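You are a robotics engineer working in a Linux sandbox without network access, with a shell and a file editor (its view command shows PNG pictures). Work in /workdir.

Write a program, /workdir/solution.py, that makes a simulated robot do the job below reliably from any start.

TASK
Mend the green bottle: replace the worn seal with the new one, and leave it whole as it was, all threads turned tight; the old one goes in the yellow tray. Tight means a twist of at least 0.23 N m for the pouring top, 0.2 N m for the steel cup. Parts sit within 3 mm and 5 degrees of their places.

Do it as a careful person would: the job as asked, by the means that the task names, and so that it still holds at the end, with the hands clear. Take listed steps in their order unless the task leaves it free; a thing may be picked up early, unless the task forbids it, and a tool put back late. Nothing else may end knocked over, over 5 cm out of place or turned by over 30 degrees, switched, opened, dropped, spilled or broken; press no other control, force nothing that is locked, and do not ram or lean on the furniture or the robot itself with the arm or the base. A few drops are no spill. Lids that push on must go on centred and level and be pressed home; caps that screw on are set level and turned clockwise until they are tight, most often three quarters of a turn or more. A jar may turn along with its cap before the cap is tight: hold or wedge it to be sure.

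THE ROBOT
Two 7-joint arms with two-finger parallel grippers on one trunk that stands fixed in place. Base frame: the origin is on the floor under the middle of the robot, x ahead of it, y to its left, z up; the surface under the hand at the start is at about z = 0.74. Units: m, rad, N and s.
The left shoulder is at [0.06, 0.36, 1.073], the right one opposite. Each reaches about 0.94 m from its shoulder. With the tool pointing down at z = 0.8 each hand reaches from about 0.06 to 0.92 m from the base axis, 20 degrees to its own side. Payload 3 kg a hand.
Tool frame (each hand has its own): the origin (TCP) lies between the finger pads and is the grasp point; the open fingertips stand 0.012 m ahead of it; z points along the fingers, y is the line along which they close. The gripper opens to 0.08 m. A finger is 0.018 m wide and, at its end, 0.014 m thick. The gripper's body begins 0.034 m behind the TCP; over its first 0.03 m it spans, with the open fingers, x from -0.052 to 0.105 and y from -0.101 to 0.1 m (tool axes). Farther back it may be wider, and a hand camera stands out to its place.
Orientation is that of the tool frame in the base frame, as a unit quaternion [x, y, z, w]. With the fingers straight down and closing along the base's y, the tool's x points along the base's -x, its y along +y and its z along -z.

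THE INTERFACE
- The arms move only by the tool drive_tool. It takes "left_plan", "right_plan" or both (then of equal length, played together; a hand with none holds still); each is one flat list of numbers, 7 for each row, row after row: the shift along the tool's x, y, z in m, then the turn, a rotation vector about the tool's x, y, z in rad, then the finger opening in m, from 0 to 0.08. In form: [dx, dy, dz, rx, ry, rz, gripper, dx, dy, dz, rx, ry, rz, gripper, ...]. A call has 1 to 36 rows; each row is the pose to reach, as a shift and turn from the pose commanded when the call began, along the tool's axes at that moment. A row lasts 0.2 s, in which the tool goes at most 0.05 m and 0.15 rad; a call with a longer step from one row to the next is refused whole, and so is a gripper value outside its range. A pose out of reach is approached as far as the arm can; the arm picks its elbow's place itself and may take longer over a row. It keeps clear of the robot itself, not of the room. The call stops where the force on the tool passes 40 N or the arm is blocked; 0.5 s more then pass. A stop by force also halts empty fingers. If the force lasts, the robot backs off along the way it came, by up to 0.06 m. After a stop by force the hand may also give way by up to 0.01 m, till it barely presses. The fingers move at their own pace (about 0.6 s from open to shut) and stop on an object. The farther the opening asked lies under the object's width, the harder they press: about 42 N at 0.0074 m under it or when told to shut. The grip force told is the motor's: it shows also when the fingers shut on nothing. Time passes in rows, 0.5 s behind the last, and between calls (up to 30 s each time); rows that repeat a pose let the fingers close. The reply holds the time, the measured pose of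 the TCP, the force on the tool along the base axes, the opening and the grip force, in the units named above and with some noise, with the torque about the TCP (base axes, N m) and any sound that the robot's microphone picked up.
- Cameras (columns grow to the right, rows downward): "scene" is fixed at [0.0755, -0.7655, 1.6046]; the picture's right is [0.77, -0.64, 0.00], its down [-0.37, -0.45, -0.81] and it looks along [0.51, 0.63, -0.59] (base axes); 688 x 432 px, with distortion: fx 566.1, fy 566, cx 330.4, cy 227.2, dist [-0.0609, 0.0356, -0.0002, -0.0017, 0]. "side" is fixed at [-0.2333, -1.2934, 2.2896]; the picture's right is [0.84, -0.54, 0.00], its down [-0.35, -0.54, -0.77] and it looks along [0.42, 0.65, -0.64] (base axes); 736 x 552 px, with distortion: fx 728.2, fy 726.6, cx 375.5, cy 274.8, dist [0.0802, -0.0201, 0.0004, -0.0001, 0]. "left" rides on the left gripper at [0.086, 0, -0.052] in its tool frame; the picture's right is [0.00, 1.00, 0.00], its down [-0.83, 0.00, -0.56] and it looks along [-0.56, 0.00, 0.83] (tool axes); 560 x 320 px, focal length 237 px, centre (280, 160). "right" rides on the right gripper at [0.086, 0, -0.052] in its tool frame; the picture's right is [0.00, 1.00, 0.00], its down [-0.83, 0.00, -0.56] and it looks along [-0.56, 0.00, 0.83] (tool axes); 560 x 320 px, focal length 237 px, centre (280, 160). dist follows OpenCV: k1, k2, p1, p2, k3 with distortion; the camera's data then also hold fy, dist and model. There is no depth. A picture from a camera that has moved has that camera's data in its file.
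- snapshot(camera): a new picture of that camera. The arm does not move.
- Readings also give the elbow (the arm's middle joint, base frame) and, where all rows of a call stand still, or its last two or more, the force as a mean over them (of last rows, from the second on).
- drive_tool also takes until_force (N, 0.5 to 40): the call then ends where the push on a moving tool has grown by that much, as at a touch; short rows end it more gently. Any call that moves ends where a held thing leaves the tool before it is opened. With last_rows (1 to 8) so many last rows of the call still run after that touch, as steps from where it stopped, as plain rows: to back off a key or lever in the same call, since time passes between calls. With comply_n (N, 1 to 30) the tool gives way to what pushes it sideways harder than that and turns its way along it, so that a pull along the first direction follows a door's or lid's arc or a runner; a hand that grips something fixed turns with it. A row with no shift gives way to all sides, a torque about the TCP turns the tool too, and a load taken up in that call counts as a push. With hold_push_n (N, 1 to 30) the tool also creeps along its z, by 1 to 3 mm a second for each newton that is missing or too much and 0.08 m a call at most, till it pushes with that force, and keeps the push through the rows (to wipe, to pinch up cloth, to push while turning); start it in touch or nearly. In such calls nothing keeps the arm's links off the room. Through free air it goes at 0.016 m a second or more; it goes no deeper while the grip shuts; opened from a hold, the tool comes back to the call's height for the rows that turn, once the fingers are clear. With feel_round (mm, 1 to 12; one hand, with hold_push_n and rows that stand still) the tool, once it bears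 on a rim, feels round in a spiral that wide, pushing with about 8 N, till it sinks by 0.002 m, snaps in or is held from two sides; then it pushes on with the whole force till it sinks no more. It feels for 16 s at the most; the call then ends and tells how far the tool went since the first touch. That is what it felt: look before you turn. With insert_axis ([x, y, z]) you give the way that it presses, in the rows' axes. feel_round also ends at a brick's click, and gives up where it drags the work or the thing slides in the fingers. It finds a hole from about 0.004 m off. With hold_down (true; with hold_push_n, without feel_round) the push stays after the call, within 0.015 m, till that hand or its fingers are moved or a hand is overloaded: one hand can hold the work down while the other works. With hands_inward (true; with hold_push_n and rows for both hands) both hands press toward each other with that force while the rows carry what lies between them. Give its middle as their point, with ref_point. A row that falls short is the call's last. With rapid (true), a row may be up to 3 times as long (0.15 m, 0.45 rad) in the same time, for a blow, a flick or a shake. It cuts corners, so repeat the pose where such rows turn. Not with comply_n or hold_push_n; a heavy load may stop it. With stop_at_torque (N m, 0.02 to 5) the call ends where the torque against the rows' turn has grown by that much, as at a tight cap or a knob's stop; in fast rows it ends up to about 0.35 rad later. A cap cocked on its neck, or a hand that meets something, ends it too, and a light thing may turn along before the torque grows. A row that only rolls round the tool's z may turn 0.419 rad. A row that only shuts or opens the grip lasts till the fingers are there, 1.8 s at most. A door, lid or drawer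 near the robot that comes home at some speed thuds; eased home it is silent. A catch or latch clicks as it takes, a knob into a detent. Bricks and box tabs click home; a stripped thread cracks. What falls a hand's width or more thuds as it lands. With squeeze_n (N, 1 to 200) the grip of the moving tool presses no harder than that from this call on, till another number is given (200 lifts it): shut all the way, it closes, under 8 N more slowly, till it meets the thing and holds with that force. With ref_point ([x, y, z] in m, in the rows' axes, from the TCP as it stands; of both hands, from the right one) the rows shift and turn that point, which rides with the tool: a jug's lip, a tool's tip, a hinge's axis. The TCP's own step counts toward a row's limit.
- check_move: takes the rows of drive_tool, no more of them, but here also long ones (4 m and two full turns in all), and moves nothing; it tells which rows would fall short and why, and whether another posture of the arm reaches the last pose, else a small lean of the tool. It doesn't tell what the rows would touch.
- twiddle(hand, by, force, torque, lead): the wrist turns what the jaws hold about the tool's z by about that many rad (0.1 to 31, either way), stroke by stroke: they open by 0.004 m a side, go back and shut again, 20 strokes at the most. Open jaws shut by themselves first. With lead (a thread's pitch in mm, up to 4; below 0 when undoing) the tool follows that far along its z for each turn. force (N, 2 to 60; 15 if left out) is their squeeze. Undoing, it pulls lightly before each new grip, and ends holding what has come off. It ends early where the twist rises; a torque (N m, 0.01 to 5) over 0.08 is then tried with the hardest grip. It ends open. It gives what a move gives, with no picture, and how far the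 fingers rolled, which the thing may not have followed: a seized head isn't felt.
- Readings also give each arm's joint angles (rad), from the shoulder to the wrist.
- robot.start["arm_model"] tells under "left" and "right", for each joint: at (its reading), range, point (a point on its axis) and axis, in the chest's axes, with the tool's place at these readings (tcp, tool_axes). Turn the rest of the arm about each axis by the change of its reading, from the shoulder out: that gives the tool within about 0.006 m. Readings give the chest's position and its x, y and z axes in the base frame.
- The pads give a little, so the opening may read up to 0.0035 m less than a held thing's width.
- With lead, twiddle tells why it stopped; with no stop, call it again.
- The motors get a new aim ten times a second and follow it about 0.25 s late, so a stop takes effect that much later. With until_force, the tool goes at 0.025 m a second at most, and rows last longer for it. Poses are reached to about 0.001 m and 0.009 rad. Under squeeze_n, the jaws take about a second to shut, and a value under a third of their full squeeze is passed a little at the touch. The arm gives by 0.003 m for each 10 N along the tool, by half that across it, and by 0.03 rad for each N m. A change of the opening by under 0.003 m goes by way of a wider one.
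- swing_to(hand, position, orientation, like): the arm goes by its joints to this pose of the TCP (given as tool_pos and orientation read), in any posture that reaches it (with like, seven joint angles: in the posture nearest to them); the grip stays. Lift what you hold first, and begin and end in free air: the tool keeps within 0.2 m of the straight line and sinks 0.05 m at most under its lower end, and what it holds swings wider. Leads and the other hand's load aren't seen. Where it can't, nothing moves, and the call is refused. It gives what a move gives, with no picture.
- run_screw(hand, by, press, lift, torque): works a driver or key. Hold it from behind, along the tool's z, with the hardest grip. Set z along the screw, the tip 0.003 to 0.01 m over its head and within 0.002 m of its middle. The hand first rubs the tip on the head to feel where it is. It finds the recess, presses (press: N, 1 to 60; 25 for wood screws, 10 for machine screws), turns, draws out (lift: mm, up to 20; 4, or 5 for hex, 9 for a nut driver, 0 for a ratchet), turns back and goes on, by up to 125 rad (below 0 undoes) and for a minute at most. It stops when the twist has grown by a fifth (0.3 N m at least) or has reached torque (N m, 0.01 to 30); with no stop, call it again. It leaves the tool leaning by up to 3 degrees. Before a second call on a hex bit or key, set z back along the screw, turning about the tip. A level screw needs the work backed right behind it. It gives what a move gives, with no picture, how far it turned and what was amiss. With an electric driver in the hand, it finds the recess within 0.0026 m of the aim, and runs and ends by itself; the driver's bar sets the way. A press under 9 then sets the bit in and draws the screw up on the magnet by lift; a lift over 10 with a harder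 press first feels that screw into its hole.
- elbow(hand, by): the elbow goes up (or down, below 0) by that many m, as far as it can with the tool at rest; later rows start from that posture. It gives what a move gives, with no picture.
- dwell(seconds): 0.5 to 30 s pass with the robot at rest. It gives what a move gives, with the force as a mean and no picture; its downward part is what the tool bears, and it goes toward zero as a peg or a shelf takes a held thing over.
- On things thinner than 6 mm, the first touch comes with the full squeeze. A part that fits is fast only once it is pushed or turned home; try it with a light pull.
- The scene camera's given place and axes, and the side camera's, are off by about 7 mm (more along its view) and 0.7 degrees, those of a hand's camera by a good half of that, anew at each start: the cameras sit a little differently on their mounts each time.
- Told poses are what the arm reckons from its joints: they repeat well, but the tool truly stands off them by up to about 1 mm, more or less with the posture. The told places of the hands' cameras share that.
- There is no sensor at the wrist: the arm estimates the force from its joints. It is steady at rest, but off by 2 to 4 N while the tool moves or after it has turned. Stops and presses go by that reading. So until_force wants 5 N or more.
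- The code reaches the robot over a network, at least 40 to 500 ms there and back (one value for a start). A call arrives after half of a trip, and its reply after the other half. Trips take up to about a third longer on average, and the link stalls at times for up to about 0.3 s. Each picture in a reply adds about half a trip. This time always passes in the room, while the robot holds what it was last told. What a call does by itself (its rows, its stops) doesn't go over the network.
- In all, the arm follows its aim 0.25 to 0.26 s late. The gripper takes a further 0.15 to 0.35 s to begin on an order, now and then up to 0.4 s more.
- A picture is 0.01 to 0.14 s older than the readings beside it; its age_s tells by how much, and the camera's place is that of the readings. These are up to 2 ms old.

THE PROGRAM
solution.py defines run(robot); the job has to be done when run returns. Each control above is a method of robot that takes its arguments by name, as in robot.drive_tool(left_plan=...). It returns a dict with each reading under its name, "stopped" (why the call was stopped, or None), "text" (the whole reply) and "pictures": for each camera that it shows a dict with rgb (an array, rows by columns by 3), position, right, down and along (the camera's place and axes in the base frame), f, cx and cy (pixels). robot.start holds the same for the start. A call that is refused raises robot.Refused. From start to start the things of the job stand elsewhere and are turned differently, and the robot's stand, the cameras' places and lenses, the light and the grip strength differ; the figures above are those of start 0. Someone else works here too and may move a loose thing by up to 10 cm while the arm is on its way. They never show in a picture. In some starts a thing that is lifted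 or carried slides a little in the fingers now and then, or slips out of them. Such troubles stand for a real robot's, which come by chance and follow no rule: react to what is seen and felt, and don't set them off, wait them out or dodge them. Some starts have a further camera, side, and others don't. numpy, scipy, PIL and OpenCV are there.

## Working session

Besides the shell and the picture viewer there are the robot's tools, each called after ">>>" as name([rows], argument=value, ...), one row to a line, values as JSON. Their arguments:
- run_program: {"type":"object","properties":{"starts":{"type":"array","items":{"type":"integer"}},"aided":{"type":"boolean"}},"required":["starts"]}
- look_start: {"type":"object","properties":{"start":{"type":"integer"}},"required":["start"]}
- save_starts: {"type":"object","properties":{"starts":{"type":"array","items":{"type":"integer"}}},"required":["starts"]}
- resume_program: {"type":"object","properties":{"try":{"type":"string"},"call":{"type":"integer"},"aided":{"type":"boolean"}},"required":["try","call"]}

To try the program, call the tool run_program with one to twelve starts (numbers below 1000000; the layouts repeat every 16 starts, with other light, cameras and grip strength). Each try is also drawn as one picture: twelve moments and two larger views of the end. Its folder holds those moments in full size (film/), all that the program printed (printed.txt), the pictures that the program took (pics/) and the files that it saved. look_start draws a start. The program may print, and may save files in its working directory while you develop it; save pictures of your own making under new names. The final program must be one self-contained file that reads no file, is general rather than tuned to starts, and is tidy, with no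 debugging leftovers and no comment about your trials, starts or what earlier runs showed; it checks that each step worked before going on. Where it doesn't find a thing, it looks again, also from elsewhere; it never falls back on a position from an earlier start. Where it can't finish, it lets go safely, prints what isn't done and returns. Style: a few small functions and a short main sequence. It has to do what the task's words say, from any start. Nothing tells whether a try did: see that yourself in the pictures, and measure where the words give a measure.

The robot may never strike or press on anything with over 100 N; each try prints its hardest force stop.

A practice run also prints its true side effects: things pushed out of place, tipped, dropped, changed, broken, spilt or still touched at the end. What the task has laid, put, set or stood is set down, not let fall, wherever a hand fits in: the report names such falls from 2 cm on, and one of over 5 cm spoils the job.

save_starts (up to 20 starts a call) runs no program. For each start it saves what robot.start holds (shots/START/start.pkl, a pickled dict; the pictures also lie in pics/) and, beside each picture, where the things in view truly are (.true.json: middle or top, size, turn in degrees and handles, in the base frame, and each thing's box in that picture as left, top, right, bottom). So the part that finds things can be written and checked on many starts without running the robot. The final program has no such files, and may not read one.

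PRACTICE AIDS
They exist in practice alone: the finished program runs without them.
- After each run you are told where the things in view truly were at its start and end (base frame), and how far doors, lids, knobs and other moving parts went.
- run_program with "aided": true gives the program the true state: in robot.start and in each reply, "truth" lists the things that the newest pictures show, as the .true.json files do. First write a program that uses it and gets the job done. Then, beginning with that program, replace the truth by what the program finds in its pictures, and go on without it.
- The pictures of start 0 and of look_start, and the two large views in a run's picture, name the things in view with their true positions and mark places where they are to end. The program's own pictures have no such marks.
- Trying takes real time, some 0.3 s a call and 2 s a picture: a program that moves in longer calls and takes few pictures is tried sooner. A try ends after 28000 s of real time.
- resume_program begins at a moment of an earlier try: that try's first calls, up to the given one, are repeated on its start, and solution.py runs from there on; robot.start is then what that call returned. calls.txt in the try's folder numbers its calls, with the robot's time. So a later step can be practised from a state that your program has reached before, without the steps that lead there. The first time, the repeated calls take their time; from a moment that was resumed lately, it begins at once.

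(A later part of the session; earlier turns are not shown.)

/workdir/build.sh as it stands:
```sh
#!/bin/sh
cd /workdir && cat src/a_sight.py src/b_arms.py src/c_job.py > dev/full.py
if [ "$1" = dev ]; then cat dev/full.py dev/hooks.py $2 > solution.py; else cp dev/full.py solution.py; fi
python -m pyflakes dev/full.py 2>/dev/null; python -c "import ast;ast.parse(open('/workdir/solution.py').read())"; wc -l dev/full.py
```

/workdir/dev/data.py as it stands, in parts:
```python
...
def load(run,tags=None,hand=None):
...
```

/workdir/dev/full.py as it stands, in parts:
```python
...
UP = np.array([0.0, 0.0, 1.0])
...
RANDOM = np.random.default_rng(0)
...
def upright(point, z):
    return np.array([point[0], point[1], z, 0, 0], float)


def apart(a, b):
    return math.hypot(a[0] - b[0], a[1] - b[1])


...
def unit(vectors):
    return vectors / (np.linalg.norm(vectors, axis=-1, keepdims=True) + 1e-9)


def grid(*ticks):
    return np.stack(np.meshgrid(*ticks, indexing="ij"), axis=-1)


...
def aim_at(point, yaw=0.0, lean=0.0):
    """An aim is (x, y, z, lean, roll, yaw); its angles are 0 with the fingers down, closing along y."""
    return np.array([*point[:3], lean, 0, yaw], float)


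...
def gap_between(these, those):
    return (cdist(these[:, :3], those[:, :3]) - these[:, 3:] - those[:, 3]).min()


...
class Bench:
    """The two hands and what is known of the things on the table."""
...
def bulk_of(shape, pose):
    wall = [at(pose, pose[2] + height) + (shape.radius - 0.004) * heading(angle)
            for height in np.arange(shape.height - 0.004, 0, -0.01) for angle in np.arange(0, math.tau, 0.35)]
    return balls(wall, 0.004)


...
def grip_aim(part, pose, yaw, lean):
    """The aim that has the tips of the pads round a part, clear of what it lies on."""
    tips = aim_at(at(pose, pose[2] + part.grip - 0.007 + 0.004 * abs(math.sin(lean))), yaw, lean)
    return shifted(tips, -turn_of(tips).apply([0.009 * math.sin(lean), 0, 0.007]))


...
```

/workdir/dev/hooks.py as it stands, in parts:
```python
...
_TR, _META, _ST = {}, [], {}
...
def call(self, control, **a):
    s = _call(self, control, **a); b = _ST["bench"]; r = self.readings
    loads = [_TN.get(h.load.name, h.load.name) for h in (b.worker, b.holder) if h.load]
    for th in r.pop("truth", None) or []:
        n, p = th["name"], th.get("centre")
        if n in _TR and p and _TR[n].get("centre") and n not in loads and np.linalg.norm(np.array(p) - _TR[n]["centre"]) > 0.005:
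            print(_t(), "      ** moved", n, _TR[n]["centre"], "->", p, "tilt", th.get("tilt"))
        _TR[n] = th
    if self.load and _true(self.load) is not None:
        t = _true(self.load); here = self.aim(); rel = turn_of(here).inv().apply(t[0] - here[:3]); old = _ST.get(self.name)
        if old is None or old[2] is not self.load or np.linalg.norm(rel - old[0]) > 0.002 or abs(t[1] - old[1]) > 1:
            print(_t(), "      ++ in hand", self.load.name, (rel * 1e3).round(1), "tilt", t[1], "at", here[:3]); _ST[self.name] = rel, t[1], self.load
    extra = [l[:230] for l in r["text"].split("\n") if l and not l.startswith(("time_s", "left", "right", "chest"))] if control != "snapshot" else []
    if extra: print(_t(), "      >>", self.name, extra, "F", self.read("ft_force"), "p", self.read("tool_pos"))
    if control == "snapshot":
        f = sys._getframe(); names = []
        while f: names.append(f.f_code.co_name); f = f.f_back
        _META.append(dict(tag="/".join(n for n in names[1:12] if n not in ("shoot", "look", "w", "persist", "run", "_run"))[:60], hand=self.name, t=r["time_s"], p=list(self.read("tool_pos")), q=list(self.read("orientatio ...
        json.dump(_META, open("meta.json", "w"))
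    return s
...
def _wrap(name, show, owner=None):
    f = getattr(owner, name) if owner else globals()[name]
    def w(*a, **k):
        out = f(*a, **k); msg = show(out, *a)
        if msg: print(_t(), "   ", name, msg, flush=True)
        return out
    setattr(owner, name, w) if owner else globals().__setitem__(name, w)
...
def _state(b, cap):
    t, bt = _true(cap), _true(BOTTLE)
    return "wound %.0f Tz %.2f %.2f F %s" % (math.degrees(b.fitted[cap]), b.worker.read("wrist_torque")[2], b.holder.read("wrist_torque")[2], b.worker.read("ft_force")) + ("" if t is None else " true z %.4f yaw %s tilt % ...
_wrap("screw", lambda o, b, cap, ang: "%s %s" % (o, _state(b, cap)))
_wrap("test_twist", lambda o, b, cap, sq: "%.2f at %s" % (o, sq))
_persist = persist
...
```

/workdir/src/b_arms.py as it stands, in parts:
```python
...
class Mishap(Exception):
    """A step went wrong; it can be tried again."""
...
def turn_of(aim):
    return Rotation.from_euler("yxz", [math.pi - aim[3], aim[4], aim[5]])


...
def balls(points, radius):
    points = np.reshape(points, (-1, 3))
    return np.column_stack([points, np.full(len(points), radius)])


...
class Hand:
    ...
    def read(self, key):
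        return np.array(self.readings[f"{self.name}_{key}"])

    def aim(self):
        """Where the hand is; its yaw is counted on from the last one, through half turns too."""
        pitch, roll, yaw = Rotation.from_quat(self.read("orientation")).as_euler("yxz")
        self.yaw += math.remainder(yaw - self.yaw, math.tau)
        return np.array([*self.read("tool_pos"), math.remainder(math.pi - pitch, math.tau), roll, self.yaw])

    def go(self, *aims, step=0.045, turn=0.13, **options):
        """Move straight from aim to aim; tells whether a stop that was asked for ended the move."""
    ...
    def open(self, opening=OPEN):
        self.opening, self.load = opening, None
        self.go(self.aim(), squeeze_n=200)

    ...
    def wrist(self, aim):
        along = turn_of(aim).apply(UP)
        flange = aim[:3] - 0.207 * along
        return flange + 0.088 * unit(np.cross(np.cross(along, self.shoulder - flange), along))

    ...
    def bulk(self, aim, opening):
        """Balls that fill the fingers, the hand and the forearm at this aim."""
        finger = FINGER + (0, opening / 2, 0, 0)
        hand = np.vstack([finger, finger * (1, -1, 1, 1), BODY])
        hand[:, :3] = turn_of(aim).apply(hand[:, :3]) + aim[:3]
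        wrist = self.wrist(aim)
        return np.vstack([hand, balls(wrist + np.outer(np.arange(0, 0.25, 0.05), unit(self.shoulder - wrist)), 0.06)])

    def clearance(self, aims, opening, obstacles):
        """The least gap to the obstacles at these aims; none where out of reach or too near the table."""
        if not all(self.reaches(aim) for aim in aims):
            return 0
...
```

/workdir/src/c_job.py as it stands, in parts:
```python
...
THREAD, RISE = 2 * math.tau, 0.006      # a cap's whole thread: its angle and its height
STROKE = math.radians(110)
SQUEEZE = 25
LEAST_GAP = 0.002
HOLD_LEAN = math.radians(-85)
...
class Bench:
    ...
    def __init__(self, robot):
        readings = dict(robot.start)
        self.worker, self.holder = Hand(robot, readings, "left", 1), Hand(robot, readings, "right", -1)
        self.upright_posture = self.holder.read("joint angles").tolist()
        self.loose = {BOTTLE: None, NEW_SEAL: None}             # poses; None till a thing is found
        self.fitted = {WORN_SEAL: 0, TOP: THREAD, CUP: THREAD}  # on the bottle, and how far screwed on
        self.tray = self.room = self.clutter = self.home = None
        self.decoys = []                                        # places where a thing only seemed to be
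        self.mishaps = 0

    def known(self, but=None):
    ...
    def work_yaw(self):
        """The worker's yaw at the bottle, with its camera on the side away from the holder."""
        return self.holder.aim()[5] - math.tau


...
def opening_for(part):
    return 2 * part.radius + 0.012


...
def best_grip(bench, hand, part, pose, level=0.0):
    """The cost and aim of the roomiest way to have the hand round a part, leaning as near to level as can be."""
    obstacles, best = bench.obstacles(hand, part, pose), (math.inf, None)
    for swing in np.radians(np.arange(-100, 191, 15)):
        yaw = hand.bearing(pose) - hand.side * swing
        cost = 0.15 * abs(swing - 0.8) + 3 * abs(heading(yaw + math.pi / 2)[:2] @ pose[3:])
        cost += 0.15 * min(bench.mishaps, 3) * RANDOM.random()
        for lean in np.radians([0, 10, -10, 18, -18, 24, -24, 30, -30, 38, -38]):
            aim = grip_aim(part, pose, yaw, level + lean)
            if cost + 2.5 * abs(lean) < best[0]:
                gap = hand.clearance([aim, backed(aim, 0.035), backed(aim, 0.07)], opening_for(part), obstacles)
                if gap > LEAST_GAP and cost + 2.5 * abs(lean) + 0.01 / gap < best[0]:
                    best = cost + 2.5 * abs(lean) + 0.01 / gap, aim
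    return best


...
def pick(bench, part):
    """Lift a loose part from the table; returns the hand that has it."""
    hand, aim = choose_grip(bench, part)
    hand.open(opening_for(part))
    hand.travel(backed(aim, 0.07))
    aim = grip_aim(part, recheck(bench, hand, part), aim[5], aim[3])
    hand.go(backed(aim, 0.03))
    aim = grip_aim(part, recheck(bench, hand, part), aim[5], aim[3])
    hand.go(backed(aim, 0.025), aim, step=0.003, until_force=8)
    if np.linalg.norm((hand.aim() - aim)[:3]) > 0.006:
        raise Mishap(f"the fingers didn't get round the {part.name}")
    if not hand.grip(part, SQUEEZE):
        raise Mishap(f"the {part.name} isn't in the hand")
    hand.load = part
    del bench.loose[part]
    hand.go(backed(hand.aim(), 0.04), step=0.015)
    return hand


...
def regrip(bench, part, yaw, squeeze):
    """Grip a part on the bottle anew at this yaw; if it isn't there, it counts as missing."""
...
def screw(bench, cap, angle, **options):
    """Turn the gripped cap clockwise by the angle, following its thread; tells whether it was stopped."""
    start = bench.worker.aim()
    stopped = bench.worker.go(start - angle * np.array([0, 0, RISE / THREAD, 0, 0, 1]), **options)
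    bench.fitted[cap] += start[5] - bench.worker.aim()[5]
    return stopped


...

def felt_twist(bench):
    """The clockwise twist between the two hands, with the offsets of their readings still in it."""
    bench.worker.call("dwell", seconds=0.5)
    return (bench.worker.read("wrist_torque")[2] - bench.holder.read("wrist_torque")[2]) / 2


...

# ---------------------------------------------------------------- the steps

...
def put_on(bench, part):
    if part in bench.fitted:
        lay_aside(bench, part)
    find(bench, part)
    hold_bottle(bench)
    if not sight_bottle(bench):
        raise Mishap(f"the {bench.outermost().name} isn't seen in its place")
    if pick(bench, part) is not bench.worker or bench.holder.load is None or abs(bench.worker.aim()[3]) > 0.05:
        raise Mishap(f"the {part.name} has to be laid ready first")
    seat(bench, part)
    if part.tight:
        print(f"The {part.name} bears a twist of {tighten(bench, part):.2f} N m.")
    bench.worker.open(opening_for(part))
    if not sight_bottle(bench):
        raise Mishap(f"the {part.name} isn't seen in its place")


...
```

```bash
cd /workdir && cat runs/015_start11/exp.txt | cut -c1-110
```

```text
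loosen steel cup
  63.1 -40      wyaw     28.8 hyaw    10.2 Tz -0.85  0.43  grip 24.4 25.3 q7 -1.2720 true -94.0 -95.0 tilt 0
  63.8 -40      wyaw     67.6 hyaw    12.2 Tz -0.81  0.43  grip 25.1 24.8 q7 -1.2370 true -91.0 -95.0 tilt 0
  64.6 -40      wyaw    110.9 hyaw    10.2 Tz -0.74  0.42  grip 24.4 25.4 q7 -1.1970 true -89.0 -95.0 tilt 0
  65.3 -40      wyaw    150.9 hyaw    10.2 Tz -0.86  0.39  grip 25.0 24.8 q7 -1.1610 true -87.0 -95.0 tilt 0
  66.1 -40      wyaw    188.1 hyaw     7.0 Tz -0.86  0.35  grip 24.8 25.5 q7 -1.1240 true -85.0 -95.0 tilt 0
  66.8 -40      wyaw    232.5 hyaw     7.0 Tz -0.68  0.28  grip 25.3 24.9 q7 -1.0860 true -82.0 -95.0 tilt 0
  67.6 -40      wyaw    275.0 hyaw     7.0 Tz -0.78  0.19  grip 25.7 24.5 q7 -1.0450 true -80.0 -95.0 tilt 0
  68.3 -40      wyaw    314.7 hyaw     7.0 Tz -0.56  0.16  grip 24.4 25.0 q7 -1.0090 true -77.0 -95.0 tilt 0
tighten steel cup 14
  73.3 dwell    wyaw      0.0 hyaw     0.0 Tz -0.55  0.05  grip 12.1 24.5 q7 -1.0140 true -78.0 -95.0 tilt 0
  74.0 +40 40   wyaw    -34.1 hyaw    -7.0 Tz -0.32 -0.11  grip 12.8 24.8 q7 -1.0440 true -79.0 -96.0 tilt 0
  74.8 +40 80   wyaw    -70.9 hyaw    -5.7 Tz -0.18 -0.19  grip 12.5 25.0 q7 -1.0790 true -82.0 -96.0 tilt 0
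  75.5 +40 120  wyaw   -113.7 hyaw    -5.0 Tz -0.23 -0.20  grip 12.2 25.6 q7 -1.1330 true -84.0 -96.0 tilt 0
  76.3 +40 160  wyaw   -148.1 hyaw    -8.9 Tz -0.26 -0.18  grip 12.4 25.0 q7 -1.1620 true -86.0 -96.0 tilt 0
  77.1 +40 200  wyaw   -189.7 hyaw    -8.9 Tz -0.24 -0.36  grip 11.8 24.5 q7 -1.2010 true -88.0 -96.0 tilt 0
  77.8 +40 240  wyaw   -234.1 hyaw   -10.1 Tz -0.25 -0.32  grip 12.7 24.9 q7 -1.2410 true -91.0 -96.0 tilt 0
  78.6 +40 280  wyaw   -267.4 hyaw    -8.9 Tz -0.14 -0.33  grip 12.5 24.6 q7 -1.2720 true -93.0 -96.0 tilt 0
  79.3 +40 320  wyaw   -312.4 hyaw   -10.1 Tz -0.07 -0.31  grip 12.2 24.5 q7 -1.3140 true -95.0 -96.0 tilt 0
  80.1 +40 360  wyaw   -350.1 hyaw    -6.9 Tz -0.07 -0.39  grip 12.7 24.8 q7 -1.3470 true -96.0 -96.0 tilt 0
  80.8 +40 400  wyaw   -394.0 hyaw    -8.9 Tz -0.21 -0.39  grip 12.7 24.8 q7 -1.3860 true -96.0 -96.0 tilt 0
  81.7 +40 440  wyaw   -435.2 hyaw    -6.2 Tz -0.22 -0.33  grip 11.9 25.2 q7 -1.4220 true -96.0 -96.0 tilt 0
  82.5 +40 480  wyaw   -473.6 hyaw    -7.0 Tz -0.21 -0.32  grip 14.6 24.6 q7 -1.4590 true -97.0 -97.0 tilt 0
  83.2 +40 520  wyaw   -511.2 hyaw    -3.8 Tz -0.39 -0.30  grip 13.4 25.5 q7 -1.4940 true -97.0 -97.0 tilt 0
  84.0 +40 560  wyaw   -555.9 hyaw    -5.0 Tz -0.49 -0.13  grip 12.6 24.4 q7 -1.5340 true -97.0 -97.0 tilt 0
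  85.1 dwell    wyaw   -557.7 hyaw    -3.8 Tz -0.39 -0.28  grip 12.9 24.6 q7 -1.5360 true -97.0 -97.0 tilt 0
  86.1 dwell    wyaw   -557.7 hyaw    -3.8 Tz -0.67  0.08  grip 12.3 24.4 q7 -1.5360 true -97.0 -97.0 tilt 0
  87.6 open     wyaw   -557.7 hyaw    -0.7 Tz -0.79  0.23  grip 0.1 24.5 q7 -1.5360 true -96.0 -96.0 tilt 0
  88.6 dwell    wyaw   -557.7 hyaw    -0.7 Tz -0.82  0.23  grip 0.1 24.7 q7 -1.5360 true -97.0 -97.0 tilt 0
  89.7 dwell    wyaw   -557.7 hyaw    -0.7 Tz -0.81  0.22  grip 0.0 24.8 q7 -1.5360 true -97.0 -97.0 tilt 0
  91.2 grip     wyaw   -557.7 hyaw     0.1 Tz -0.82  0.17  grip 12.5 24.8 q7 -1.5360 true -97.0 -97.0 tilt 0
  92.2 +150     wyaw   -704.8 hyaw    -2.0 Tz -0.32 -0.04  grip 12.5 22.3 q7 -1.6700 true -105.0 -105.0 tilt 0
  93.2 dwell    wyaw   -707.4 hyaw     2.0 Tz -0.46  0.10  grip 12.2 22.7 q7 -1.6720 true -105.0 -105.0 tilt 0
  94.4 open     wyaw   -707.4 hyaw     2.0 Tz -0.53  0.10  grip 0.0 22.6 q7 -1.6770 true -105.0 -105.0 tilt 1
  95.5 dwell    wyaw   -707.4 hyaw     1.3 Tz -0.52  0.11  grip 0.0 22.6 q7 -1.6770 true -105.0 -105.0 tilt 0
  97.0 grip     wyaw   -707.4 hyaw     3.1 Tz -0.55  0.12  grip 12.5 22.8 q7 -1.6770 true -105.0 -105.0 tilt 0
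  98.0 +150     wyaw   -850.3 hyaw   -13.3 Tz -0.26 -0.38  grip 14.7 22.9 q7 -1.8060 true -106.0 -106.0 tilt 0
  99.0 dwell    wyaw   -850.3 hyaw   -12.0 Tz -0.19 -0.41  grip 14.1 22.5 q7 -1.8060 true -106.0 -106.0 tilt 0
 100.5 open     wyaw   -858.6 hyaw     0.1 Tz -0.57 -0.05  grip 0.1 23.0 q7 -1.8150 true -105.0 -105.0 tilt 0
 101.5 dwell    wyaw   -858.6 hyaw     1.3 Tz -0.61 -0.04  grip 0.1 23.3 q7 -1.8150 true -105.0 -105.0 tilt 0
loosen steel cup
 105.3 -40      wyaw     26.1 hyaw     9.0 Tz -0.88  0.23  grip 24.7 22.6 q7 -1.2760 true -103.0 -104.0 tilt 0
 106.1 -40      wyaw     69.4 hyaw     9.0 Tz -0.94  0.18  grip 25.2 22.2 q7 -1.2360 true -101.0 -104.0 tilt 0
 106.8 -40      wyaw    107.1 hyaw    10.2 Tz -0.91  0.22  grip 25.0 22.4 q7 -1.2010 true -99.0 -104.0 tilt 0
 107.6 -40      wyaw    144.3 hyaw    10.2 Tz -0.70  0.23  grip 25.1 22.7 q7 -1.1640 true -97.0 -104.0 tilt 0
 108.3 -40      wyaw    185.8 hyaw     6.3 Tz -0.69  0.17  grip 25.4 23.1 q7 -1.1270 true -94.0 -104.0 tilt 0
 109.1 -40      wyaw    227.1 hyaw     7.0 Tz -0.78  0.16  grip 25.2 22.8 q7 -1.0910 true -92.0 -104.0 tilt 0
 109.8 -40      wyaw    268.3 hyaw     6.3 Tz -0.66  0.12  grip 25.2 22.9 q7 -1.0490 true -89.0 -105.0 tilt 0
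 110.6 -40      wyaw    315.1 hyaw     7.0 Tz -0.58  0.12  grip 25.0 22.4 q7 -1.0070 true -87.0 -105.0 tilt 0
tighten steel cup 22
 115.2 dwell    wyaw      0.0 hyaw     0.0 Tz -0.34 -0.03  grip 22.5 23.0 q7 -1.0140 true -87.0 -105.0 tilt 0
 116.0 +40 40   wyaw    -29.7 hyaw    -3.2 Tz -0.21 -0.25  grip 22.4 22.6 q7 -1.0420 true -89.0 -105.0 tilt 0
 116.7 +40 80   wyaw    -68.1 hyaw    -6.3 Tz -0.32 -0.24  grip 22.5 23.3 q7 -1.0770 true -91.0 -105.0 tilt 0
 117.5 +40 120  wyaw   -108.1 hyaw    -6.3 Tz -0.23 -0.23  grip 22.0 22.9 q7 -1.1150 true -93.0 -105.0 tilt 0
 118.2 +40 160  wyaw   -149.3 hyaw    -6.3 Tz -0.31 -0.17  grip 22.0 22.4 q7 -1.1520 true -96.0 -105.0 tilt 0
 119.0 +40 200  wyaw   -190.9 hyaw    -6.3 Tz -0.19 -0.21  grip 22.0 22.9 q7 -1.1890 true -98.0 -105.0 tilt 0
 119.8 +40 240  wyaw   -227.0 hyaw    -6.3 Tz -0.21 -0.19  grip 22.3 22.9 q7 -1.2230 true -100.0 -105.0 tilt 0
 120.5 +40 280  wyaw   -268.6 hyaw    -9.5 Tz -0.16 -0.23  grip 22.2 22.5 q7 -1.2600 true -103.0 -105.0 tilt 0
 121.3 +40 320  wyaw   -303.5 hyaw    -6.3 Tz -0.26 -0.27  grip 21.8 22.4 q7 -1.2930 true -105.0 -105.0 tilt 0
 122.0 +40 360  wyaw   -338.5 hyaw   -19.7 Tz  0.22 -0.63  grip 22.7 22.9 q7 -1.3260 true -106.0 -106.0 tilt 0
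 122.8 +40 400  wyaw   -375.2 hyaw   -19.6 Tz  0.18 -0.58  grip 22.8 23.2 q7 -1.3610 true -106.0 -106.0 tilt 0
 123.5 +40 440  wyaw   -417.4 hyaw   -22.8 Tz  0.22 -0.66  grip 23.4 22.7 q7 -1.3980 true -106.0 -106.0 tilt 0
 124.3 +40 480  wyaw   -451.4 hyaw   -19.7 Tz  0.14 -0.60  grip 24.9 22.9 q7 -1.4310 true -106.0 -106.0 tilt 0
 125.0 +40 520  wyaw   -497.9 hyaw   -18.4 Tz  0.05 -0.53  grip 24.6 22.7 q7 -1.4730 true -106.0 -106.0 tilt 0
 125.8 +40 560  wyaw   -547.1 hyaw   -14.6 Tz  0.16 -0.58  grip 24.9 22.9 q7 -1.5170 true -106.0 -106.0 tilt 0
 126.9 dwell    wyaw   -545.3 hyaw   -14.6 Tz  0.13 -0.52  grip 24.5 22.9 q7 -1.5170 true -106.0 -106.0 tilt 0
 127.9 dwell    wyaw   -547.1 hyaw   -12.5 Tz -0.03 -0.37  grip 24.3 23.4 q7 -1.5170 true -106.0 -106.0 tilt 0
 129.1 open     wyaw   -557.9 hyaw     2.0 Tz -0.49  0.16  grip 0.2 23.0 q7 -1.5290 true -105.0 -105.0 tilt 0
 130.1 dwell    wyaw   -557.9 hyaw     2.0 Tz -0.49  0.14  grip 0.0 23.3 q7 -1.5290 true -105.0 -105.0 tilt 0
 131.2 dwell    wyaw   -557.9 hyaw     2.7 Tz -0.52  0.14  grip 0.2 23.1 q7 -1.5290 true -105.0 -105.0 tilt 0
 132.5 grip     wyaw   -557.9 hyaw     3.9 Tz -0.52  0.10  grip 22.1 23.4 q7 -1.5290 true -105.0 -105.0 tilt 0
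 133.5 +150     wyaw   -699.4 hyaw    -6.3 Tz -0.46 -0.21  grip 20.0 22.8 q7 -1.6580 true -106.0 -106.0 tilt 0
 134.6 dwell    wyaw   -699.4 hyaw    -7.4 Tz -0.56 -0.11  grip 19.9 22.8 q7 -1.6580 true -106.0 -106.0 tilt 0
 135.7 open     wyaw   -707.6 hyaw     0.8 Tz -0.78  0.09  grip 0.2 23.3 q7 -1.6670 true -105.0 -105.0 tilt 0
 136.8 dwell    wyaw   -707.6 hyaw     2.0 Tz -0.78  0.08  grip 0.1 22.9 q7 -1.6670 true -105.0 -105.0 tilt 0
 138.1 grip     wyaw   -707.6 hyaw     1.3 Tz -0.73  0.03  grip 22.1 23.0 q7 -1.6670 true -105.0 -105.0 tilt 0
 139.1 +150     wyaw   -838.6 hyaw   -20.8 Tz  0.17 -0.68  grip 24.1 23.5 q7 -1.7850 true -108.0 -108.0 tilt 0
 140.1 dwell    wyaw   -843.0 hyaw   -15.7 Tz -0.01 -0.47  grip 24.2 23.4 q7 -1.7890 true -108.0 -108.0 tilt 0
 141.3 open     wyaw   -861.4 hyaw     3.1 Tz -0.64  0.10  grip 0.1 23.4 q7 -1.8050 true -107.0 -107.0 tilt 0
 142.3 dwell    wyaw   -861.4 hyaw     3.1 Tz -0.64  0.11  grip 0.1 23.8 q7 -1.8050 true -107.0 -107.0 tilt 0
loosen pouring top
 223.0 -40      wyaw     25.0 hyaw    12.2 Tz -0.54  0.48  grip 25.4 21.9 q7 -1.3020 true -104.0 -105.0 tilt 0
 223.8 -40      wyaw     73.8 hyaw     9.0 Tz -0.37  0.35  grip 24.7 22.8 q7 -1.2710 true -101.0 -105.0 tilt 0
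 224.6 -40      wyaw    118.7 hyaw     7.0 Tz -0.20  0.23  grip 24.6 23.0 q7 -1.2300 true -98.0 -105.0 tilt 0
 225.4 -40      wyaw    157.1 hyaw     2.7 Tz -0.20  0.17  grip 25.2 22.7 q7 -1.1940 true -96.0 -105.0 tilt 0
 226.2 -40      wyaw    198.7 hyaw     2.0 Tz -0.06  0.20  grip 24.8 22.4 q7 -1.1550 true -94.0 -105.0 tilt 0
 226.9 -40      wyaw    239.9 hyaw     2.0 Tz -0.18  0.19  grip 24.5 22.5 q7 -1.1170 true -91.0 -105.0 tilt 0
 227.7 -40      wyaw    278.4 hyaw     2.0 Tz -0.16  0.26  grip 25.2 22.7 q7 -1.0800 true -89.0 -105.0 tilt 0
 228.4 -40      wyaw    318.1 hyaw     2.0 Tz -0.03  0.28  grip 24.8 23.1 q7 -1.0440 true -87.0 -105.0 tilt 0
tighten pouring top 14
 233.1 dwell    wyaw      0.0 hyaw    -0.8 Tz -0.19  0.14  grip 11.7 22.5 q7 -1.0470 true -87.0 -105.0 tilt 0
 233.9 +40 40   wyaw    -46.9 hyaw    -3.2 Tz -0.03  0.12  grip 11.8 22.5 q7 -1.0890 true -90.0 -105.0 tilt 0
 234.7 +40 80   wyaw    -79.7 hyaw    -1.2 Tz -0.18  0.16  grip 12.0 22.8 q7 -1.1210 true -92.0 -105.0 tilt 0
 235.4 +40 120  wyaw   -118.1 hyaw    -0.1 Tz -0.08  0.11  grip 12.8 22.8 q7 -1.1550 true -94.0 -105.0 tilt 0
 236.2 +40 160  wyaw   -158.1 hyaw    -0.1 Tz -0.06  0.18  grip 11.9 22.1 q7 -1.1920 true -96.0 -105.0 tilt 0
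 236.9 +40 200  wyaw   -199.7 hyaw    -0.1 Tz -0.09  0.05  grip 11.8 22.7 q7 -1.2290 true -98.0 -105.0 tilt 0
 237.7 +40 240  wyaw   -238.6 hyaw    -6.4 Tz  0.00 -0.07  grip 12.0 22.8 q7 -1.2650 true -101.0 -106.0 tilt 0
 238.4 +40 280  wyaw   -274.6 hyaw   -11.5 Tz  0.13 -0.22  grip 12.6 22.4 q7 -1.2990 true -103.0 -106.0 tilt 0
 239.2 +40 320  wyaw   -307.9 hyaw   -13.4 Tz  0.18 -0.26  grip 12.1 23.3 q7 -1.3260 true -104.0 -106.0 tilt 0
 239.9 +40 360  wyaw   -351.8 hyaw   -12.7 Tz  0.24 -0.38  grip 12.5 22.7 q7 -1.3680 true -106.0 -106.0 tilt 0
 240.7 +40 400  wyaw   -395.7 hyaw    -9.4 Tz  0.23 -0.34  grip 12.9 22.8 q7 -1.4080 true -106.0 -106.0 tilt 0
 241.4 +40 440  wyaw   -429.8 hyaw   -12.7 Tz  0.19 -0.34  grip 13.3 22.8 q7 -1.4400 true -106.0 -106.0 tilt 0
 242.2 +40 480  wyaw   -477.2 hyaw    -8.3 Tz  0.16 -0.25  grip 13.5 22.3 q7 -1.4820 true -106.0 -106.0 tilt 0
 243.0 +40 520  wyaw   -511.2 hyaw    -9.5 Tz  0.11 -0.29  grip 13.4 22.5 q7 -1.5150 true -106.0 -106.0 tilt 0
 243.7 +40 560  wyaw   -555.9 hyaw    -6.3 Tz -0.08 -0.17  grip 12.9 23.0 q7 -1.5570 true -106.0 -106.0 tilt 0
 244.8 dwell    wyaw   -555.9 hyaw    -5.1 Tz -0.03 -0.22  grip 13.0 22.7 q7 -1.5570 true -106.0 -106.0 tilt 0
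 245.8 dwell    wyaw   -555.9 hyaw    -4.0 Tz -0.11 -0.15  grip 13.3 23.0 q7 -1.5570 true -106.0 -106.0 tilt 0
 247.0 open     wyaw   -564.0 hyaw     0.0 Tz -0.15 -0.03  grip 0.1 22.5 q7 -1.5660 true -106.0 -105.0 tilt 0
 248.1 dwell    wyaw   -564.0 hyaw    -1.2 Tz -0.14 -0.03  grip 0.0 22.6 q7 -1.5660 true -106.0 -105.0 tilt 0
 249.1 dwell    wyaw   -564.0 hyaw    -1.2 Tz -0.14 -0.03  grip 0.3 22.7 q7 -1.5660 true -106.0 -105.0 tilt 0
 250.9 grip     wyaw   -566.6 hyaw    -1.2 Tz -0.19 -0.01  grip 11.8 23.0 q7 -1.5660 true -106.0 -105.0 tilt 0
 251.8 +150     wyaw   -698.5 hyaw   -14.5 Tz  0.32 -0.41  grip 11.7 23.2 q7 -1.6860 true -107.0 -106.0 tilt 0
 252.9 dwell    wyaw   -707.4 hyaw   -11.3 Tz  0.15 -0.28  grip 14.5 22.7 q7 -1.6950 true -107.0 -106.0 tilt 0
 254.0 open     wyaw   -715.6 hyaw     0.8 Tz -0.16  0.08  grip 0.2 22.8 q7 -1.7020 true -106.0 -105.0 tilt 0
 255.1 dwell    wyaw   -715.6 hyaw    -1.2 Tz -0.18  0.07  grip 0.0 23.3 q7 -1.7020 true -106.0 -105.0 tilt 0
 256.6 grip     wyaw   -715.6 hyaw    -1.2 Tz -0.22  0.13  grip 12.1 22.9 q7 -1.7020 true -106.0 -105.0 tilt 0
 257.6 +150     wyaw   -854.7 hyaw    -8.3 Tz -0.01 -0.21  grip 12.5 22.7 q7 -1.8260 true -107.0 -106.0 tilt 0
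 258.6 dwell    wyaw   -854.7 hyaw    -7.1 Tz -0.15 -0.08  grip 12.2 22.5 q7 -1.8270 true -107.0 -106.0 tilt 0
 260.1 open     wyaw   -863.0 hyaw     0.0 Tz -0.16  0.01  grip 0.0 22.8 q7 -1.8410 true -106.0 -105.0 tilt 0
 261.2 dwell    wyaw   -864.9 hyaw     1.9 Tz -0.14  0.01  grip 0.0 22.9 q7 -1.8410 true -106.0 -105.0 tilt 0
loosen pouring top
 264.7 -40      wyaw     21.6 hyaw    14.5 Tz -0.53  0.59  grip 24.7 23.0 q7 -1.2970 true -105.0 -104.0 tilt 0
 265.5 -40      wyaw     64.9 hyaw    10.1 Tz -0.49  0.44  grip 25.2 23.3 q7 -1.2580 true -102.0 -105.0 tilt 0
 266.2 -40      wyaw    112.6 hyaw     5.1 Tz -0.26  0.30  grip 25.0 22.2 q7 -1.2130 true -100.0 -105.0 tilt 0
 267.0 -40      wyaw    159.8 hyaw    -1.1 Tz -0.20  0.13  grip 24.9 22.9 q7 -1.1690 true -97.0 -105.0 tilt 0
 267.8 -40      wyaw    199.8 hyaw     1.3 Tz -0.20  0.12  grip 25.0 22.8 q7 -1.1310 true -95.0 -105.0 tilt 0
 268.5 -40      wyaw    242.6 hyaw    -1.1 Tz -0.04  0.10  grip 25.1 22.5 q7 -1.0930 true -92.0 -105.0 tilt 0
 269.3 -40      wyaw    276.6 hyaw     1.3 Tz  0.00  0.00  grip 24.8 23.0 q7 -1.0610 true -90.0 -105.0 tilt 0
 270.0 -40      wyaw    316.3 hyaw    -1.1 Tz -0.18 -0.01  grip 25.2 22.9 q7 -1.0230 true -88.0 -105.0 tilt 0
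tighten pouring top 22
 274.5 dwell    wyaw     -0.0 hyaw     0.0 Tz -0.06 -0.04  grip 21.4 22.4 q7 -1.0400 true -88.0 -105.0 tilt 0
 275.3 +40 40   wyaw    -39.7 hyaw     0.0 Tz -0.14  0.04  grip 22.1 22.6 q7 -1.0750 true -90.0 -105.0 tilt 0
 276.1 +40 80   wyaw    -80.9 hyaw    -1.1 Tz -0.20  0.01  grip 22.0 22.5 q7 -1.1120 true -92.0 -105.0 tilt 0
 277.6 +40 120  wyaw   -126.5 hyaw     0.0 Tz -0.15 -0.01  grip 21.7 23.0 q7 -1.1540 true -95.0 -105.0 tilt 0
 278.3 +40 160  wyaw   -166.5 hyaw     0.0 Tz -0.23 -0.05  grip 22.0 23.4 q7 -1.1920 true -97.0 -105.0 tilt 0
 279.1 +40 200  wyaw   -198.1 hyaw    -3.9 Tz -0.05 -0.18  grip 21.9 22.8 q7 -1.2200 true -99.0 -105.0 tilt 0
 279.8 +40 240  wyaw   -234.1 hyaw    -6.3 Tz  0.16 -0.26  grip 22.1 23.5 q7 -1.2550 true -101.0 -106.0 tilt 0
 280.6 +40 280  wyaw   -272.9 hyaw   -12.6 Tz  0.22 -0.41  grip 21.7 22.7 q7 -1.2900 true -103.0 -106.0 tilt 0
 281.3 +40 320  wyaw   -306.2 hyaw   -13.4 Tz  0.35 -0.58  grip 22.2 23.0 q7 -1.3210 true -105.0 -106.0 tilt 0
 282.2 +40 360  wyaw   -341.2 hyaw   -17.6 Tz  0.41 -0.64  grip 21.6 22.3 q7 -1.3670 true -107.0 -106.0 tilt 0
 283.0 +40 400  wyaw   -382.3 hyaw   -22.8 Tz  0.52 -0.71  grip 21.9 22.3 q7 -1.4050 true -110.0 -107.0 tilt 0
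 283.8 +40 440  wyaw   -425.3 hyaw   -19.6 Tz  0.36 -0.56  grip 22.4 22.7 q7 -1.4430 true -110.0 -107.0 tilt 0
 284.5 +40 480  wyaw   -464.7 hyaw   -17.6 Tz  0.24 -0.51  grip 22.9 22.8 q7 -1.4820 true -110.0 -107.0 tilt 0
 285.3 +40 520  wyaw   -502.2 hyaw   -18.4 Tz  0.35 -0.55  grip 22.5 22.9 q7 -1.5130 true -110.0 -107.0 tilt 0
 286.0 +40 560  wyaw   -542.5 hyaw   -16.3 Tz  0.15 -0.51  grip 23.0 23.1 q7 -1.5520 true -110.0 -107.0 tilt 0
 287.1 dwell    wyaw   -544.3 hyaw   -13.9 Tz  0.05 -0.47  grip 22.9 22.3 q7 -1.5530 true -110.0 -107.0 tilt 0
 288.1 dwell    wyaw   -546.9 hyaw   -12.5 Tz  0.01 -0.42  grip 22.6 22.9 q7 -1.5530 true -110.0 -107.0 tilt 0
 290.0 open     wyaw   -564.0 hyaw     0.0 Tz -0.37  0.12  grip 0.2 22.9 q7 -1.5690 true -110.0 -106.0 tilt 0
 291.1 dwell    wyaw   -564.0 hyaw     0.7 Tz -0.36  0.12  grip 0.1 22.6 q7 -1.5690 true -110.0 -106.0 tilt 0
 292.1 dwell    wyaw   -564.0 hyaw     0.0 Tz -0.35  0.13  grip 0.1 22.9 q7 -1.5690 true -110.0 -106.0 tilt 0
 293.5 grip     wyaw   -564.0 hyaw     0.0 Tz -0.37  0.14  grip 22.1 23.0 q7 -1.5690 true -110.0 -106.0 tilt 0
 294.5 +150     wyaw   -698.5 hyaw   -17.0 Tz  0.24 -0.42  grip 21.5 23.5 q7 -1.6910 true -111.0 -107.0 tilt 0
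 295.5 dwell    wyaw   -698.5 hyaw   -15.1 Tz  0.22 -0.41  grip 21.5 22.6 q7 -1.6930 true -111.0 -107.0 tilt 0
 296.7 open     wyaw   -711.1 hyaw     1.3 Tz -0.16  0.09  grip 0.2 22.8 q7 -1.7050 true -109.0 -106.0 tilt 0
 297.7 dwell    wyaw   -711.1 hyaw     0.0 Tz -0.17  0.12  grip 0.0 23.1 q7 -1.7050 true -109.0 -106.0 tilt 0
 298.9 grip     wyaw   -711.1 hyaw    -1.1 Tz -0.11  0.11  grip 21.8 22.9 q7 -1.7050 true -109.0 -106.0 tilt 0
 299.8 +150     wyaw   -844.0 hyaw   -18.4 Tz  0.45 -0.62  grip 21.7 24.3 q7 -1.8260 true -114.0 -110.0 tilt 0
 300.9 dwell    wyaw   -844.0 hyaw   -18.4 Tz  0.40 -0.52  grip 21.8 24.1 q7 -1.8260 true -114.0 -110.0 tilt 0
 302.1 open     wyaw   -861.0 hyaw     0.0 Tz -0.19  0.01  grip 0.1 24.3 q7 -1.8430 true -113.0 -109.0 tilt 0
 303.1 dwell    wyaw   -863.0 hyaw     0.0 Tz -0.20 -0.01  grip 0.0 23.9 q7 -1.8430 true -113.0 -109.0 tilt 0
```

```bash
cd /workdir && python - <<'EOF'
import re
p='src/c_job.py'; s=open(p).read()
a=s.index('def felt_twist'); b=s.index('# ---------------------------------------------------------------- the steps')
s=s[:a]+'''def nip(bench, cap):
    """Turn the gripped cap in short steps till it is firm, and let go. The holder's give tells the twist."""
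    slack = loaded = bench.holder.aim()[5]
    for _ in range(round(STROKE / NIP)):
        screw(bench, cap, NIP)
        loaded = min(loaded, bench.holder.aim()[5])
        if slack - loaded > FIRM * GIVE:
            break
    bench.worker.open(opening_for(cap))
    return (bench.holder.aim()[5] - loaded) / GIVE


def tighten(bench, cap):
    """Screw a seated cap down till it is well over tight; returns the twist that it bore."""
    squeeze, stiff = 22, False
    for stroke in range(12):
        if stiff or bench.fitted[cap] + STROKE > THREAD - 0.4:
            twist = nip(bench, cap)
            if twist > 1.4 * cap.tight:
                return twist
            squeeze, stiff = squeeze + 4, False
        else:
            stiff = screw(bench, cap, STROKE, turn=0.39 if stroke else 0.13, stop_at_torque=FIRM)
        regrip(bench, cap, bench.work_yaw() + STROKE / 2, squeeze)
    raise Mishap(f"the {cap.name} doesn't get tight")


'''+s[b:]
s=s.replace('''STROKE = math.radians(110)
SQUEEZE = 25
''','''STROKE, NIP = math.radians(110), math.radians(4)
FIRM, GIVE = 0.45, 0.03                 # the twist aimed at, N m; an arm's give, rad for each N m
SQUEEZE = 25
''')
s=s.replace('''        self.mishaps = 0
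''','''        self.blocked = []                                       # aims that the hand didn't get to
        self.mishaps = 0
''')
s=s.replace('''        cost += 0.15 * min(bench.mishaps, 3) * RANDOM.random()
''','''        cost += 0.15 * min(bench.mishaps, 3) * RANDOM.random()
        cost += 2 * sum(apart(aim, pose) < 0.03 and abs(aim[5] - yaw) < 0.4 for aim in bench.blocked)
''')
s=s.replace('''    if np.linalg.norm((hand.aim() - aim)[:3]) > 0.006:
        raise Mishap''','''    if np.linalg.norm((hand.aim() - aim)[:3]) > 0.006:
        bench.blocked.append(aim)
        raise Mishap''')
s=s.replace('''        print(f"The {part.name} bears a twist of {tighten(bench, part):.2f} N m.")
    bench.worker.open(opening_for(part))
''','''        print(f"The {part.name} bears a twist of {tighten(bench, part):.2f} N m.")
''')
open(p,'w').write(s)
p='src/b_arms.py'; s=open(p).read()
s=s.replace('''        wrist = self.wrist(aim)
        return np.vstack([hand, balls(wrist + np.outer(np.arange(0, 0.25, 0.05), unit(self.shoulder - wrist)), 0.06)])
''','''        wrist = self.wrist(aim)
        back = unit(self.shoulder - wrist)
        inward = self.side * unit(np.cross(back, turn_of(aim).apply(UP)))
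        forearm = wrist + grid(np.arange(0, 0.25, 0.05), [0, 0.04, 0.08]) @ [back, inward]
        return np.vstack([hand, balls(forearm, 0.06)])
''')
open(p,'w').write(s)
p='dev/hooks.py'; s=open(p).read()
s=s.replace('''_wrap("test_twist", lambda o, b, cap, sq: "%.2f at %s" % (o, sq))''','''_wrap("nip", lambda o, b, cap: "%.2f %s" % (o, _state(b, cap)))''')
s=s.replace('''_wrap("screw", lambda o, b, cap, ang: "%s %s" % (o, _state(b, cap)))''','''_wrap("screw", lambda o, b, cap, ang: ("%s %s" % (o, _state(b, cap))) if abs(ang) > 0.2 else _ST.setdefault("nips", []).append(round(b.holder.aim()[5] * 1e3)))''')
s=s.replace('''lambda o, b, cap: "%.2f %s" % (o, _state(b, cap)))''','''lambda o, b, cap: "%.2f %s %s" % (o, [round(b.holder.aim()[5] * 1e3) - v for v in _ST.pop("nips")], _state(b, cap)))''')
s=s.replace('''if l and not l.startswith(("time_s", "left", "right", "chest"))]''','''if l and not l.startswith(("time_s", "left", "right", "chest", "hardest press"))]''')
s=s.replace('''l[:230] for l''','''l.split("; the commanded")[0].replace("the force on the tool changed by as much as was asked", "FORCE")[:200] for l''')
open(p,'w').write(s)
EOF
./build.sh dev && OMP_NUM_THREADS=1 python dev/t_plan.py
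```

```text
939 dev/full.py
0 bottle [0.6   0.135] seal [ 0.7  -0.12] | left 0.70 [ 10. -42.] | right 0.24 [ 0. 41.] | az 81 (38) slide [0. 0.] | tray 0.72 [  0. -42.] 4731 8.7 0.3
1 bottle [ 0.56  -0.155] seal [ 0.75  -0.245] | left inf None | right 0.93 [-10. -16.] | az 60 (38) slide [0. 0.] | tray 0.81 [  0. -22.] 5225 7.6 0.5
2 bottle [0.715 0.1  ] seal [0.84  0.015] | left inf None | right 4.10 [-30. 211.] | az 73 (38) slide [0. 0.] | tray 0.73 [  0. -29.] 3725 7.8 0.2
3 bottle [ 0.68  -0.125] seal [ 0.695 -0.395] | left inf None | right 0.30 [ 0. 77.] | az 59 (38) slide [-0.02  0.02] | tray 0.84 [  0. -28.] 4672 7.7 0.3
4 bottle [ 0.565 -0.085] seal [ 0.685 -0.125] | left 2.48 [-30.  62.] | right 1.32 [ 18. 116.] | az 67 (38) slide [0. 0.] | tray 1.34 [  10. -126.] 4828 8.4 1.5
5 bottle [ 0.65 -0.04] seal [ 0.715 -0.31 ] | left inf None | right 0.58 [  0. -51.] | az 66 (38) slide [0. 0.] | tray 0.95 [ 0. -7.] 4641 8.0 0.3
7 bottle [0.74  0.055] seal [ 0.585 -0.05 ] | left 0.15 [  0. -88.] | right 0.13 [ 0. 81.] | az 69 (38) slide [0. 0.] | tray 0.92 [  0. -34.] 4834 8.4 0.1
8 bottle [0.77  0.065] seal [ 0.795 -0.195] | left inf None | right 0.34 [ 0. 18.] | az 69 (38) slide [-0.01  0.  ] | tray 0.91 [  0. -33.] 4317 8.0 0.2
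10 bottle [0.59 0.07] seal [0.74 0.02] | left 1.17 [-10.  13.] | right 1.99 [-10. -56.] | az 77 (38) slide [0. 0.] | tray 0.83 [  0. -50.] 4637 7.5 0.8
11 bottle [ 0.645 -0.07 ] seal [0.78 0.  ] | left inf None | right 3.27 [-38. 137.] | az 64 (38) slide [0. 0.] | tray 0.73 [  0. -70.] 4286 7.0 0.6
12 bottle [0.735 0.09 ] seal [ 0.705 -0.165] | left 0.92 [ 18. -74.] | right 0.11 [ 0. 67.] | az 72 (38) slide [0. 0.] | tray 0.84 [  0. -30.] 4252 8.3 0.1
13 bottle [0.705 0.015] seal [ 0.75  -0.115] | left 2.52 [ -38. -160.] | right 0.62 [  0. -20.] | az 68 (38) slide [0. 0.] | tray 0.83 [  0. -26.] 5117 8.1 0.5
```

```bash
cd /workdir && cat > dev/t_fore.py <<'EOF'
import sys,types,pickle,math; sys.path[:0]=['dev']
import full as S, numpy as np
st=pickle.load(open('shots/11/start.pkl','rb')); b=S.Bench(types.SimpleNamespace(start=st))
def rep(tag,h,aim,bottle):
    w=h.wrist(aim); back=S.unit(h.shoulder-w); inward=h.side*S.unit(np.cross(back,S.turn_of(aim).apply(S.UP)))
    B=S.bulk_of(S.BOTTLE,S.upright(bottle,0.74))
    print(tag,w.round(3),inward.round(2))
    for o in (0,0.04,0.08,0.1):
        print('   off',o,[round(S.gap_between(S.balls(w+t*back+o*inward,0),B)*1e3) for t in (0,0.025,0.05,0.1,0.15)])
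    bulk=h.bulk(aim,0.064); g=[round(S.gap_between(x[None],B)*1e3) for x in bulk[:23]]; print('   hand',min(g),int(np.argmin(g)))
R=math.radians
rep('contact',b.worker,S.aim_at((0.7837,-0.0045,0.769),R(-2),R(10)),(0.644,-0.071))
rep('aimed',b.worker,S.grip_aim(S.NEW_SEAL,(0.779,-0.0024,0.74),R(-2),R(10)),(0.644,-0.071))
rep('free -17',b.worker,S.grip_aim(S.NEW_SEAL,(0.779,-0.0024,0.74),R(-17),R(10)),(0.646,-0.072))
rep('start4 right free',b.holder,S.grip_aim(S.NEW_SEAL,(0.684,-0.124,0.74),R(116),0),(0.565,-0.084))
rep('start4 tray free',b.worker,S.grip_aim(S.NEW_SEAL,(0.698,-0.012,0.744),R(-50),0),(0.566,-0.084))
rep('start2 right free',b.holder,S.grip_aim(S.NEW_SEAL,(0.841,0.011,0.74),R(211),R(-38)),(0.717,0.1))
EOF
OMP_NUM_THREADS=1 python dev/t_fore.py; grep -n "leant" runs/014_start*/printed.txt | cut -c1-170 | awk -F: '{print $1, $3}' | tail -22
```

```text
contact [0.672 0.039 0.959] [-0.47 -0.88 -0.08]
   off 0 [101, 110, 122, 155, 194]
   off 0.04 [69, 81, 96, 133, 177]
   off 0.08 [49, 61, 78, 120, 166]
   off 0.1 [46, 56, 73, 117, 164]
   hand 29 20
aimed [0.668 0.041 0.945] [-0.48 -0.88 -0.08]
   off 0 [95, 105, 118, 153, 193]
   off 0.04 [61, 74, 91, 131, 176]
   off 0.08 [38, 53, 73, 118, 165]
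   off 0.1 [32, 47, 68, 115, 163]
   hand 29 20
free -17 [0.668 0.048 0.944] [-0.46 -0.89 -0.03]
   off 0 [101, 112, 125, 160, 199]
   off 0.04 [68, 81, 98, 137, 182]
   off 0.08 [43, 59, 79, 123, 170]
   off 0.1 [37, 53, 73, 119, 168]
   hand 39 6
start4 right free [ 0.602 -0.155  0.961] [-0.35  0.94  0.  ]
   off 0 [76, 80, 89, 118, 156]
   off 0.04 [57, 62, 71, 102, 143]
   off 0.08 [57, 61, 66, 96, 138]
   off 0.1 [55, 60, 67, 98, 140]
   hand 28 10
start4 tray free [0.622 0.032 0.965] [-0.5  -0.86  0.  ]
   off 0 [117, 123, 132, 159, 195]
   off 0.04 [85, 92, 104, 136, 174]
   off 0.08 [64, 71, 84, 119, 161]
   off 0.1 [59, 66, 78, 114, 157]
   hand 20 6
start2 right free [ 0.665 -0.077  0.868] [-0.39  0.91  0.11]
   off 0 [154, 171, 189, 228, 269]
   off 0.04 [126, 145, 165, 208, 252]
   off 0.08 [103, 125, 147, 193, 240]
   off 0.1 [95, 118, 141, 188, 236]
   hand 10 6
runs/014_start11/printed.txt   51.4       >> left ['the left forearm leant on something, up to 37 N', 'hardest press of base, trunk or arm so far
runs/014_start11/printed.txt   52.6       >> left ['the left forearm leant on something, up to 38 N', 'hardest press of base, trunk or arm so far
runs/014_start11/printed.txt   55.1       >> left ['the left forearm leant on something, up to 36 N', 'hardest press of base, trunk or arm so far
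runs/014_start11/printed.txt   74.4       >> left ['the left forearm leant on something, up to 36 N', 'hardest press of base, trunk or arm so far
runs/014_start11/printed.txt   75.6       >> left ['the left forearm leant on something, up to 38 N', 'hardest press of base, trunk or arm so far
runs/014_start11/printed.txt   78.1       >> left ['the left forearm leant on something, up to 37 N', 'hardest press of base, trunk or arm so far
runs/014_start11/printed.txt   97.3       >> left ['the left forearm leant on something, up to 36 N', 'hardest press of base, trunk or arm so far
runs/014_start11/printed.txt   98.3       >> left ['the left forearm leant on something, up to 39 N', 'hardest press of base, trunk or arm so far
runs/014_start11/printed.txt  100.8       >> left ['the left forearm leant on something, up to 39 N', 'hardest press of base, trunk or arm so far
runs/014_start11/printed.txt  120.1       >> left ['the left forearm leant on something, up to 32 N', 'hardest press of base, trunk or arm so far
runs/014_start11/printed.txt  121.4       >> left ['the left forearm leant on something, up to 35 N', 'hardest press of base, trunk or arm so far
runs/014_start11/printed.txt  124.0       >> left ['the left forearm leant on something, up to 34 N', 'hardest press of base, trunk or arm so far
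runs/014_start11/printed.txt  143.3       >> left ['the left forearm leant on something, up to 27 N', 'hardest press of base, trunk or arm so far
runs/014_start11/printed.txt  144.4       >> left ['the left forearm leant on something, up to 28 N', 'hardest press of base, trunk or arm so far
runs/014_start11/printed.txt  147.0       >> left ['the left forearm leant on something, up to 28 N', 'hardest press of base, trunk or arm so far
runs/014_start11/printed.txt  166.2       >> left ['the left forearm leant on something, up to 29 N', 'hardest press of base, trunk or arm so far
runs/014_start11/printed.txt  167.3       >> left ['the left forearm leant on something, up to 29 N', 'hardest press of base, trunk or arm so far
runs/014_start11/printed.txt  169.9       >> left ['the left forearm leant on something, up to 29 N', 'hardest press of base, trunk or arm so far
runs/014_start11/printed.txt  190.8       >> left ['the left forearm leant on something, up to 7 N', 'hardest press of base, trunk or arm so far
runs/014_start11/printed.txt  192.0       >> left ['the left forearm leant on something, up to 7 N', 'hardest press of base, trunk or arm so far
runs/014_start11/printed.txt  193.2       >> left ['the left forearm leant on something, up to 6 N', 'hardest press of base, trunk or arm so far
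```

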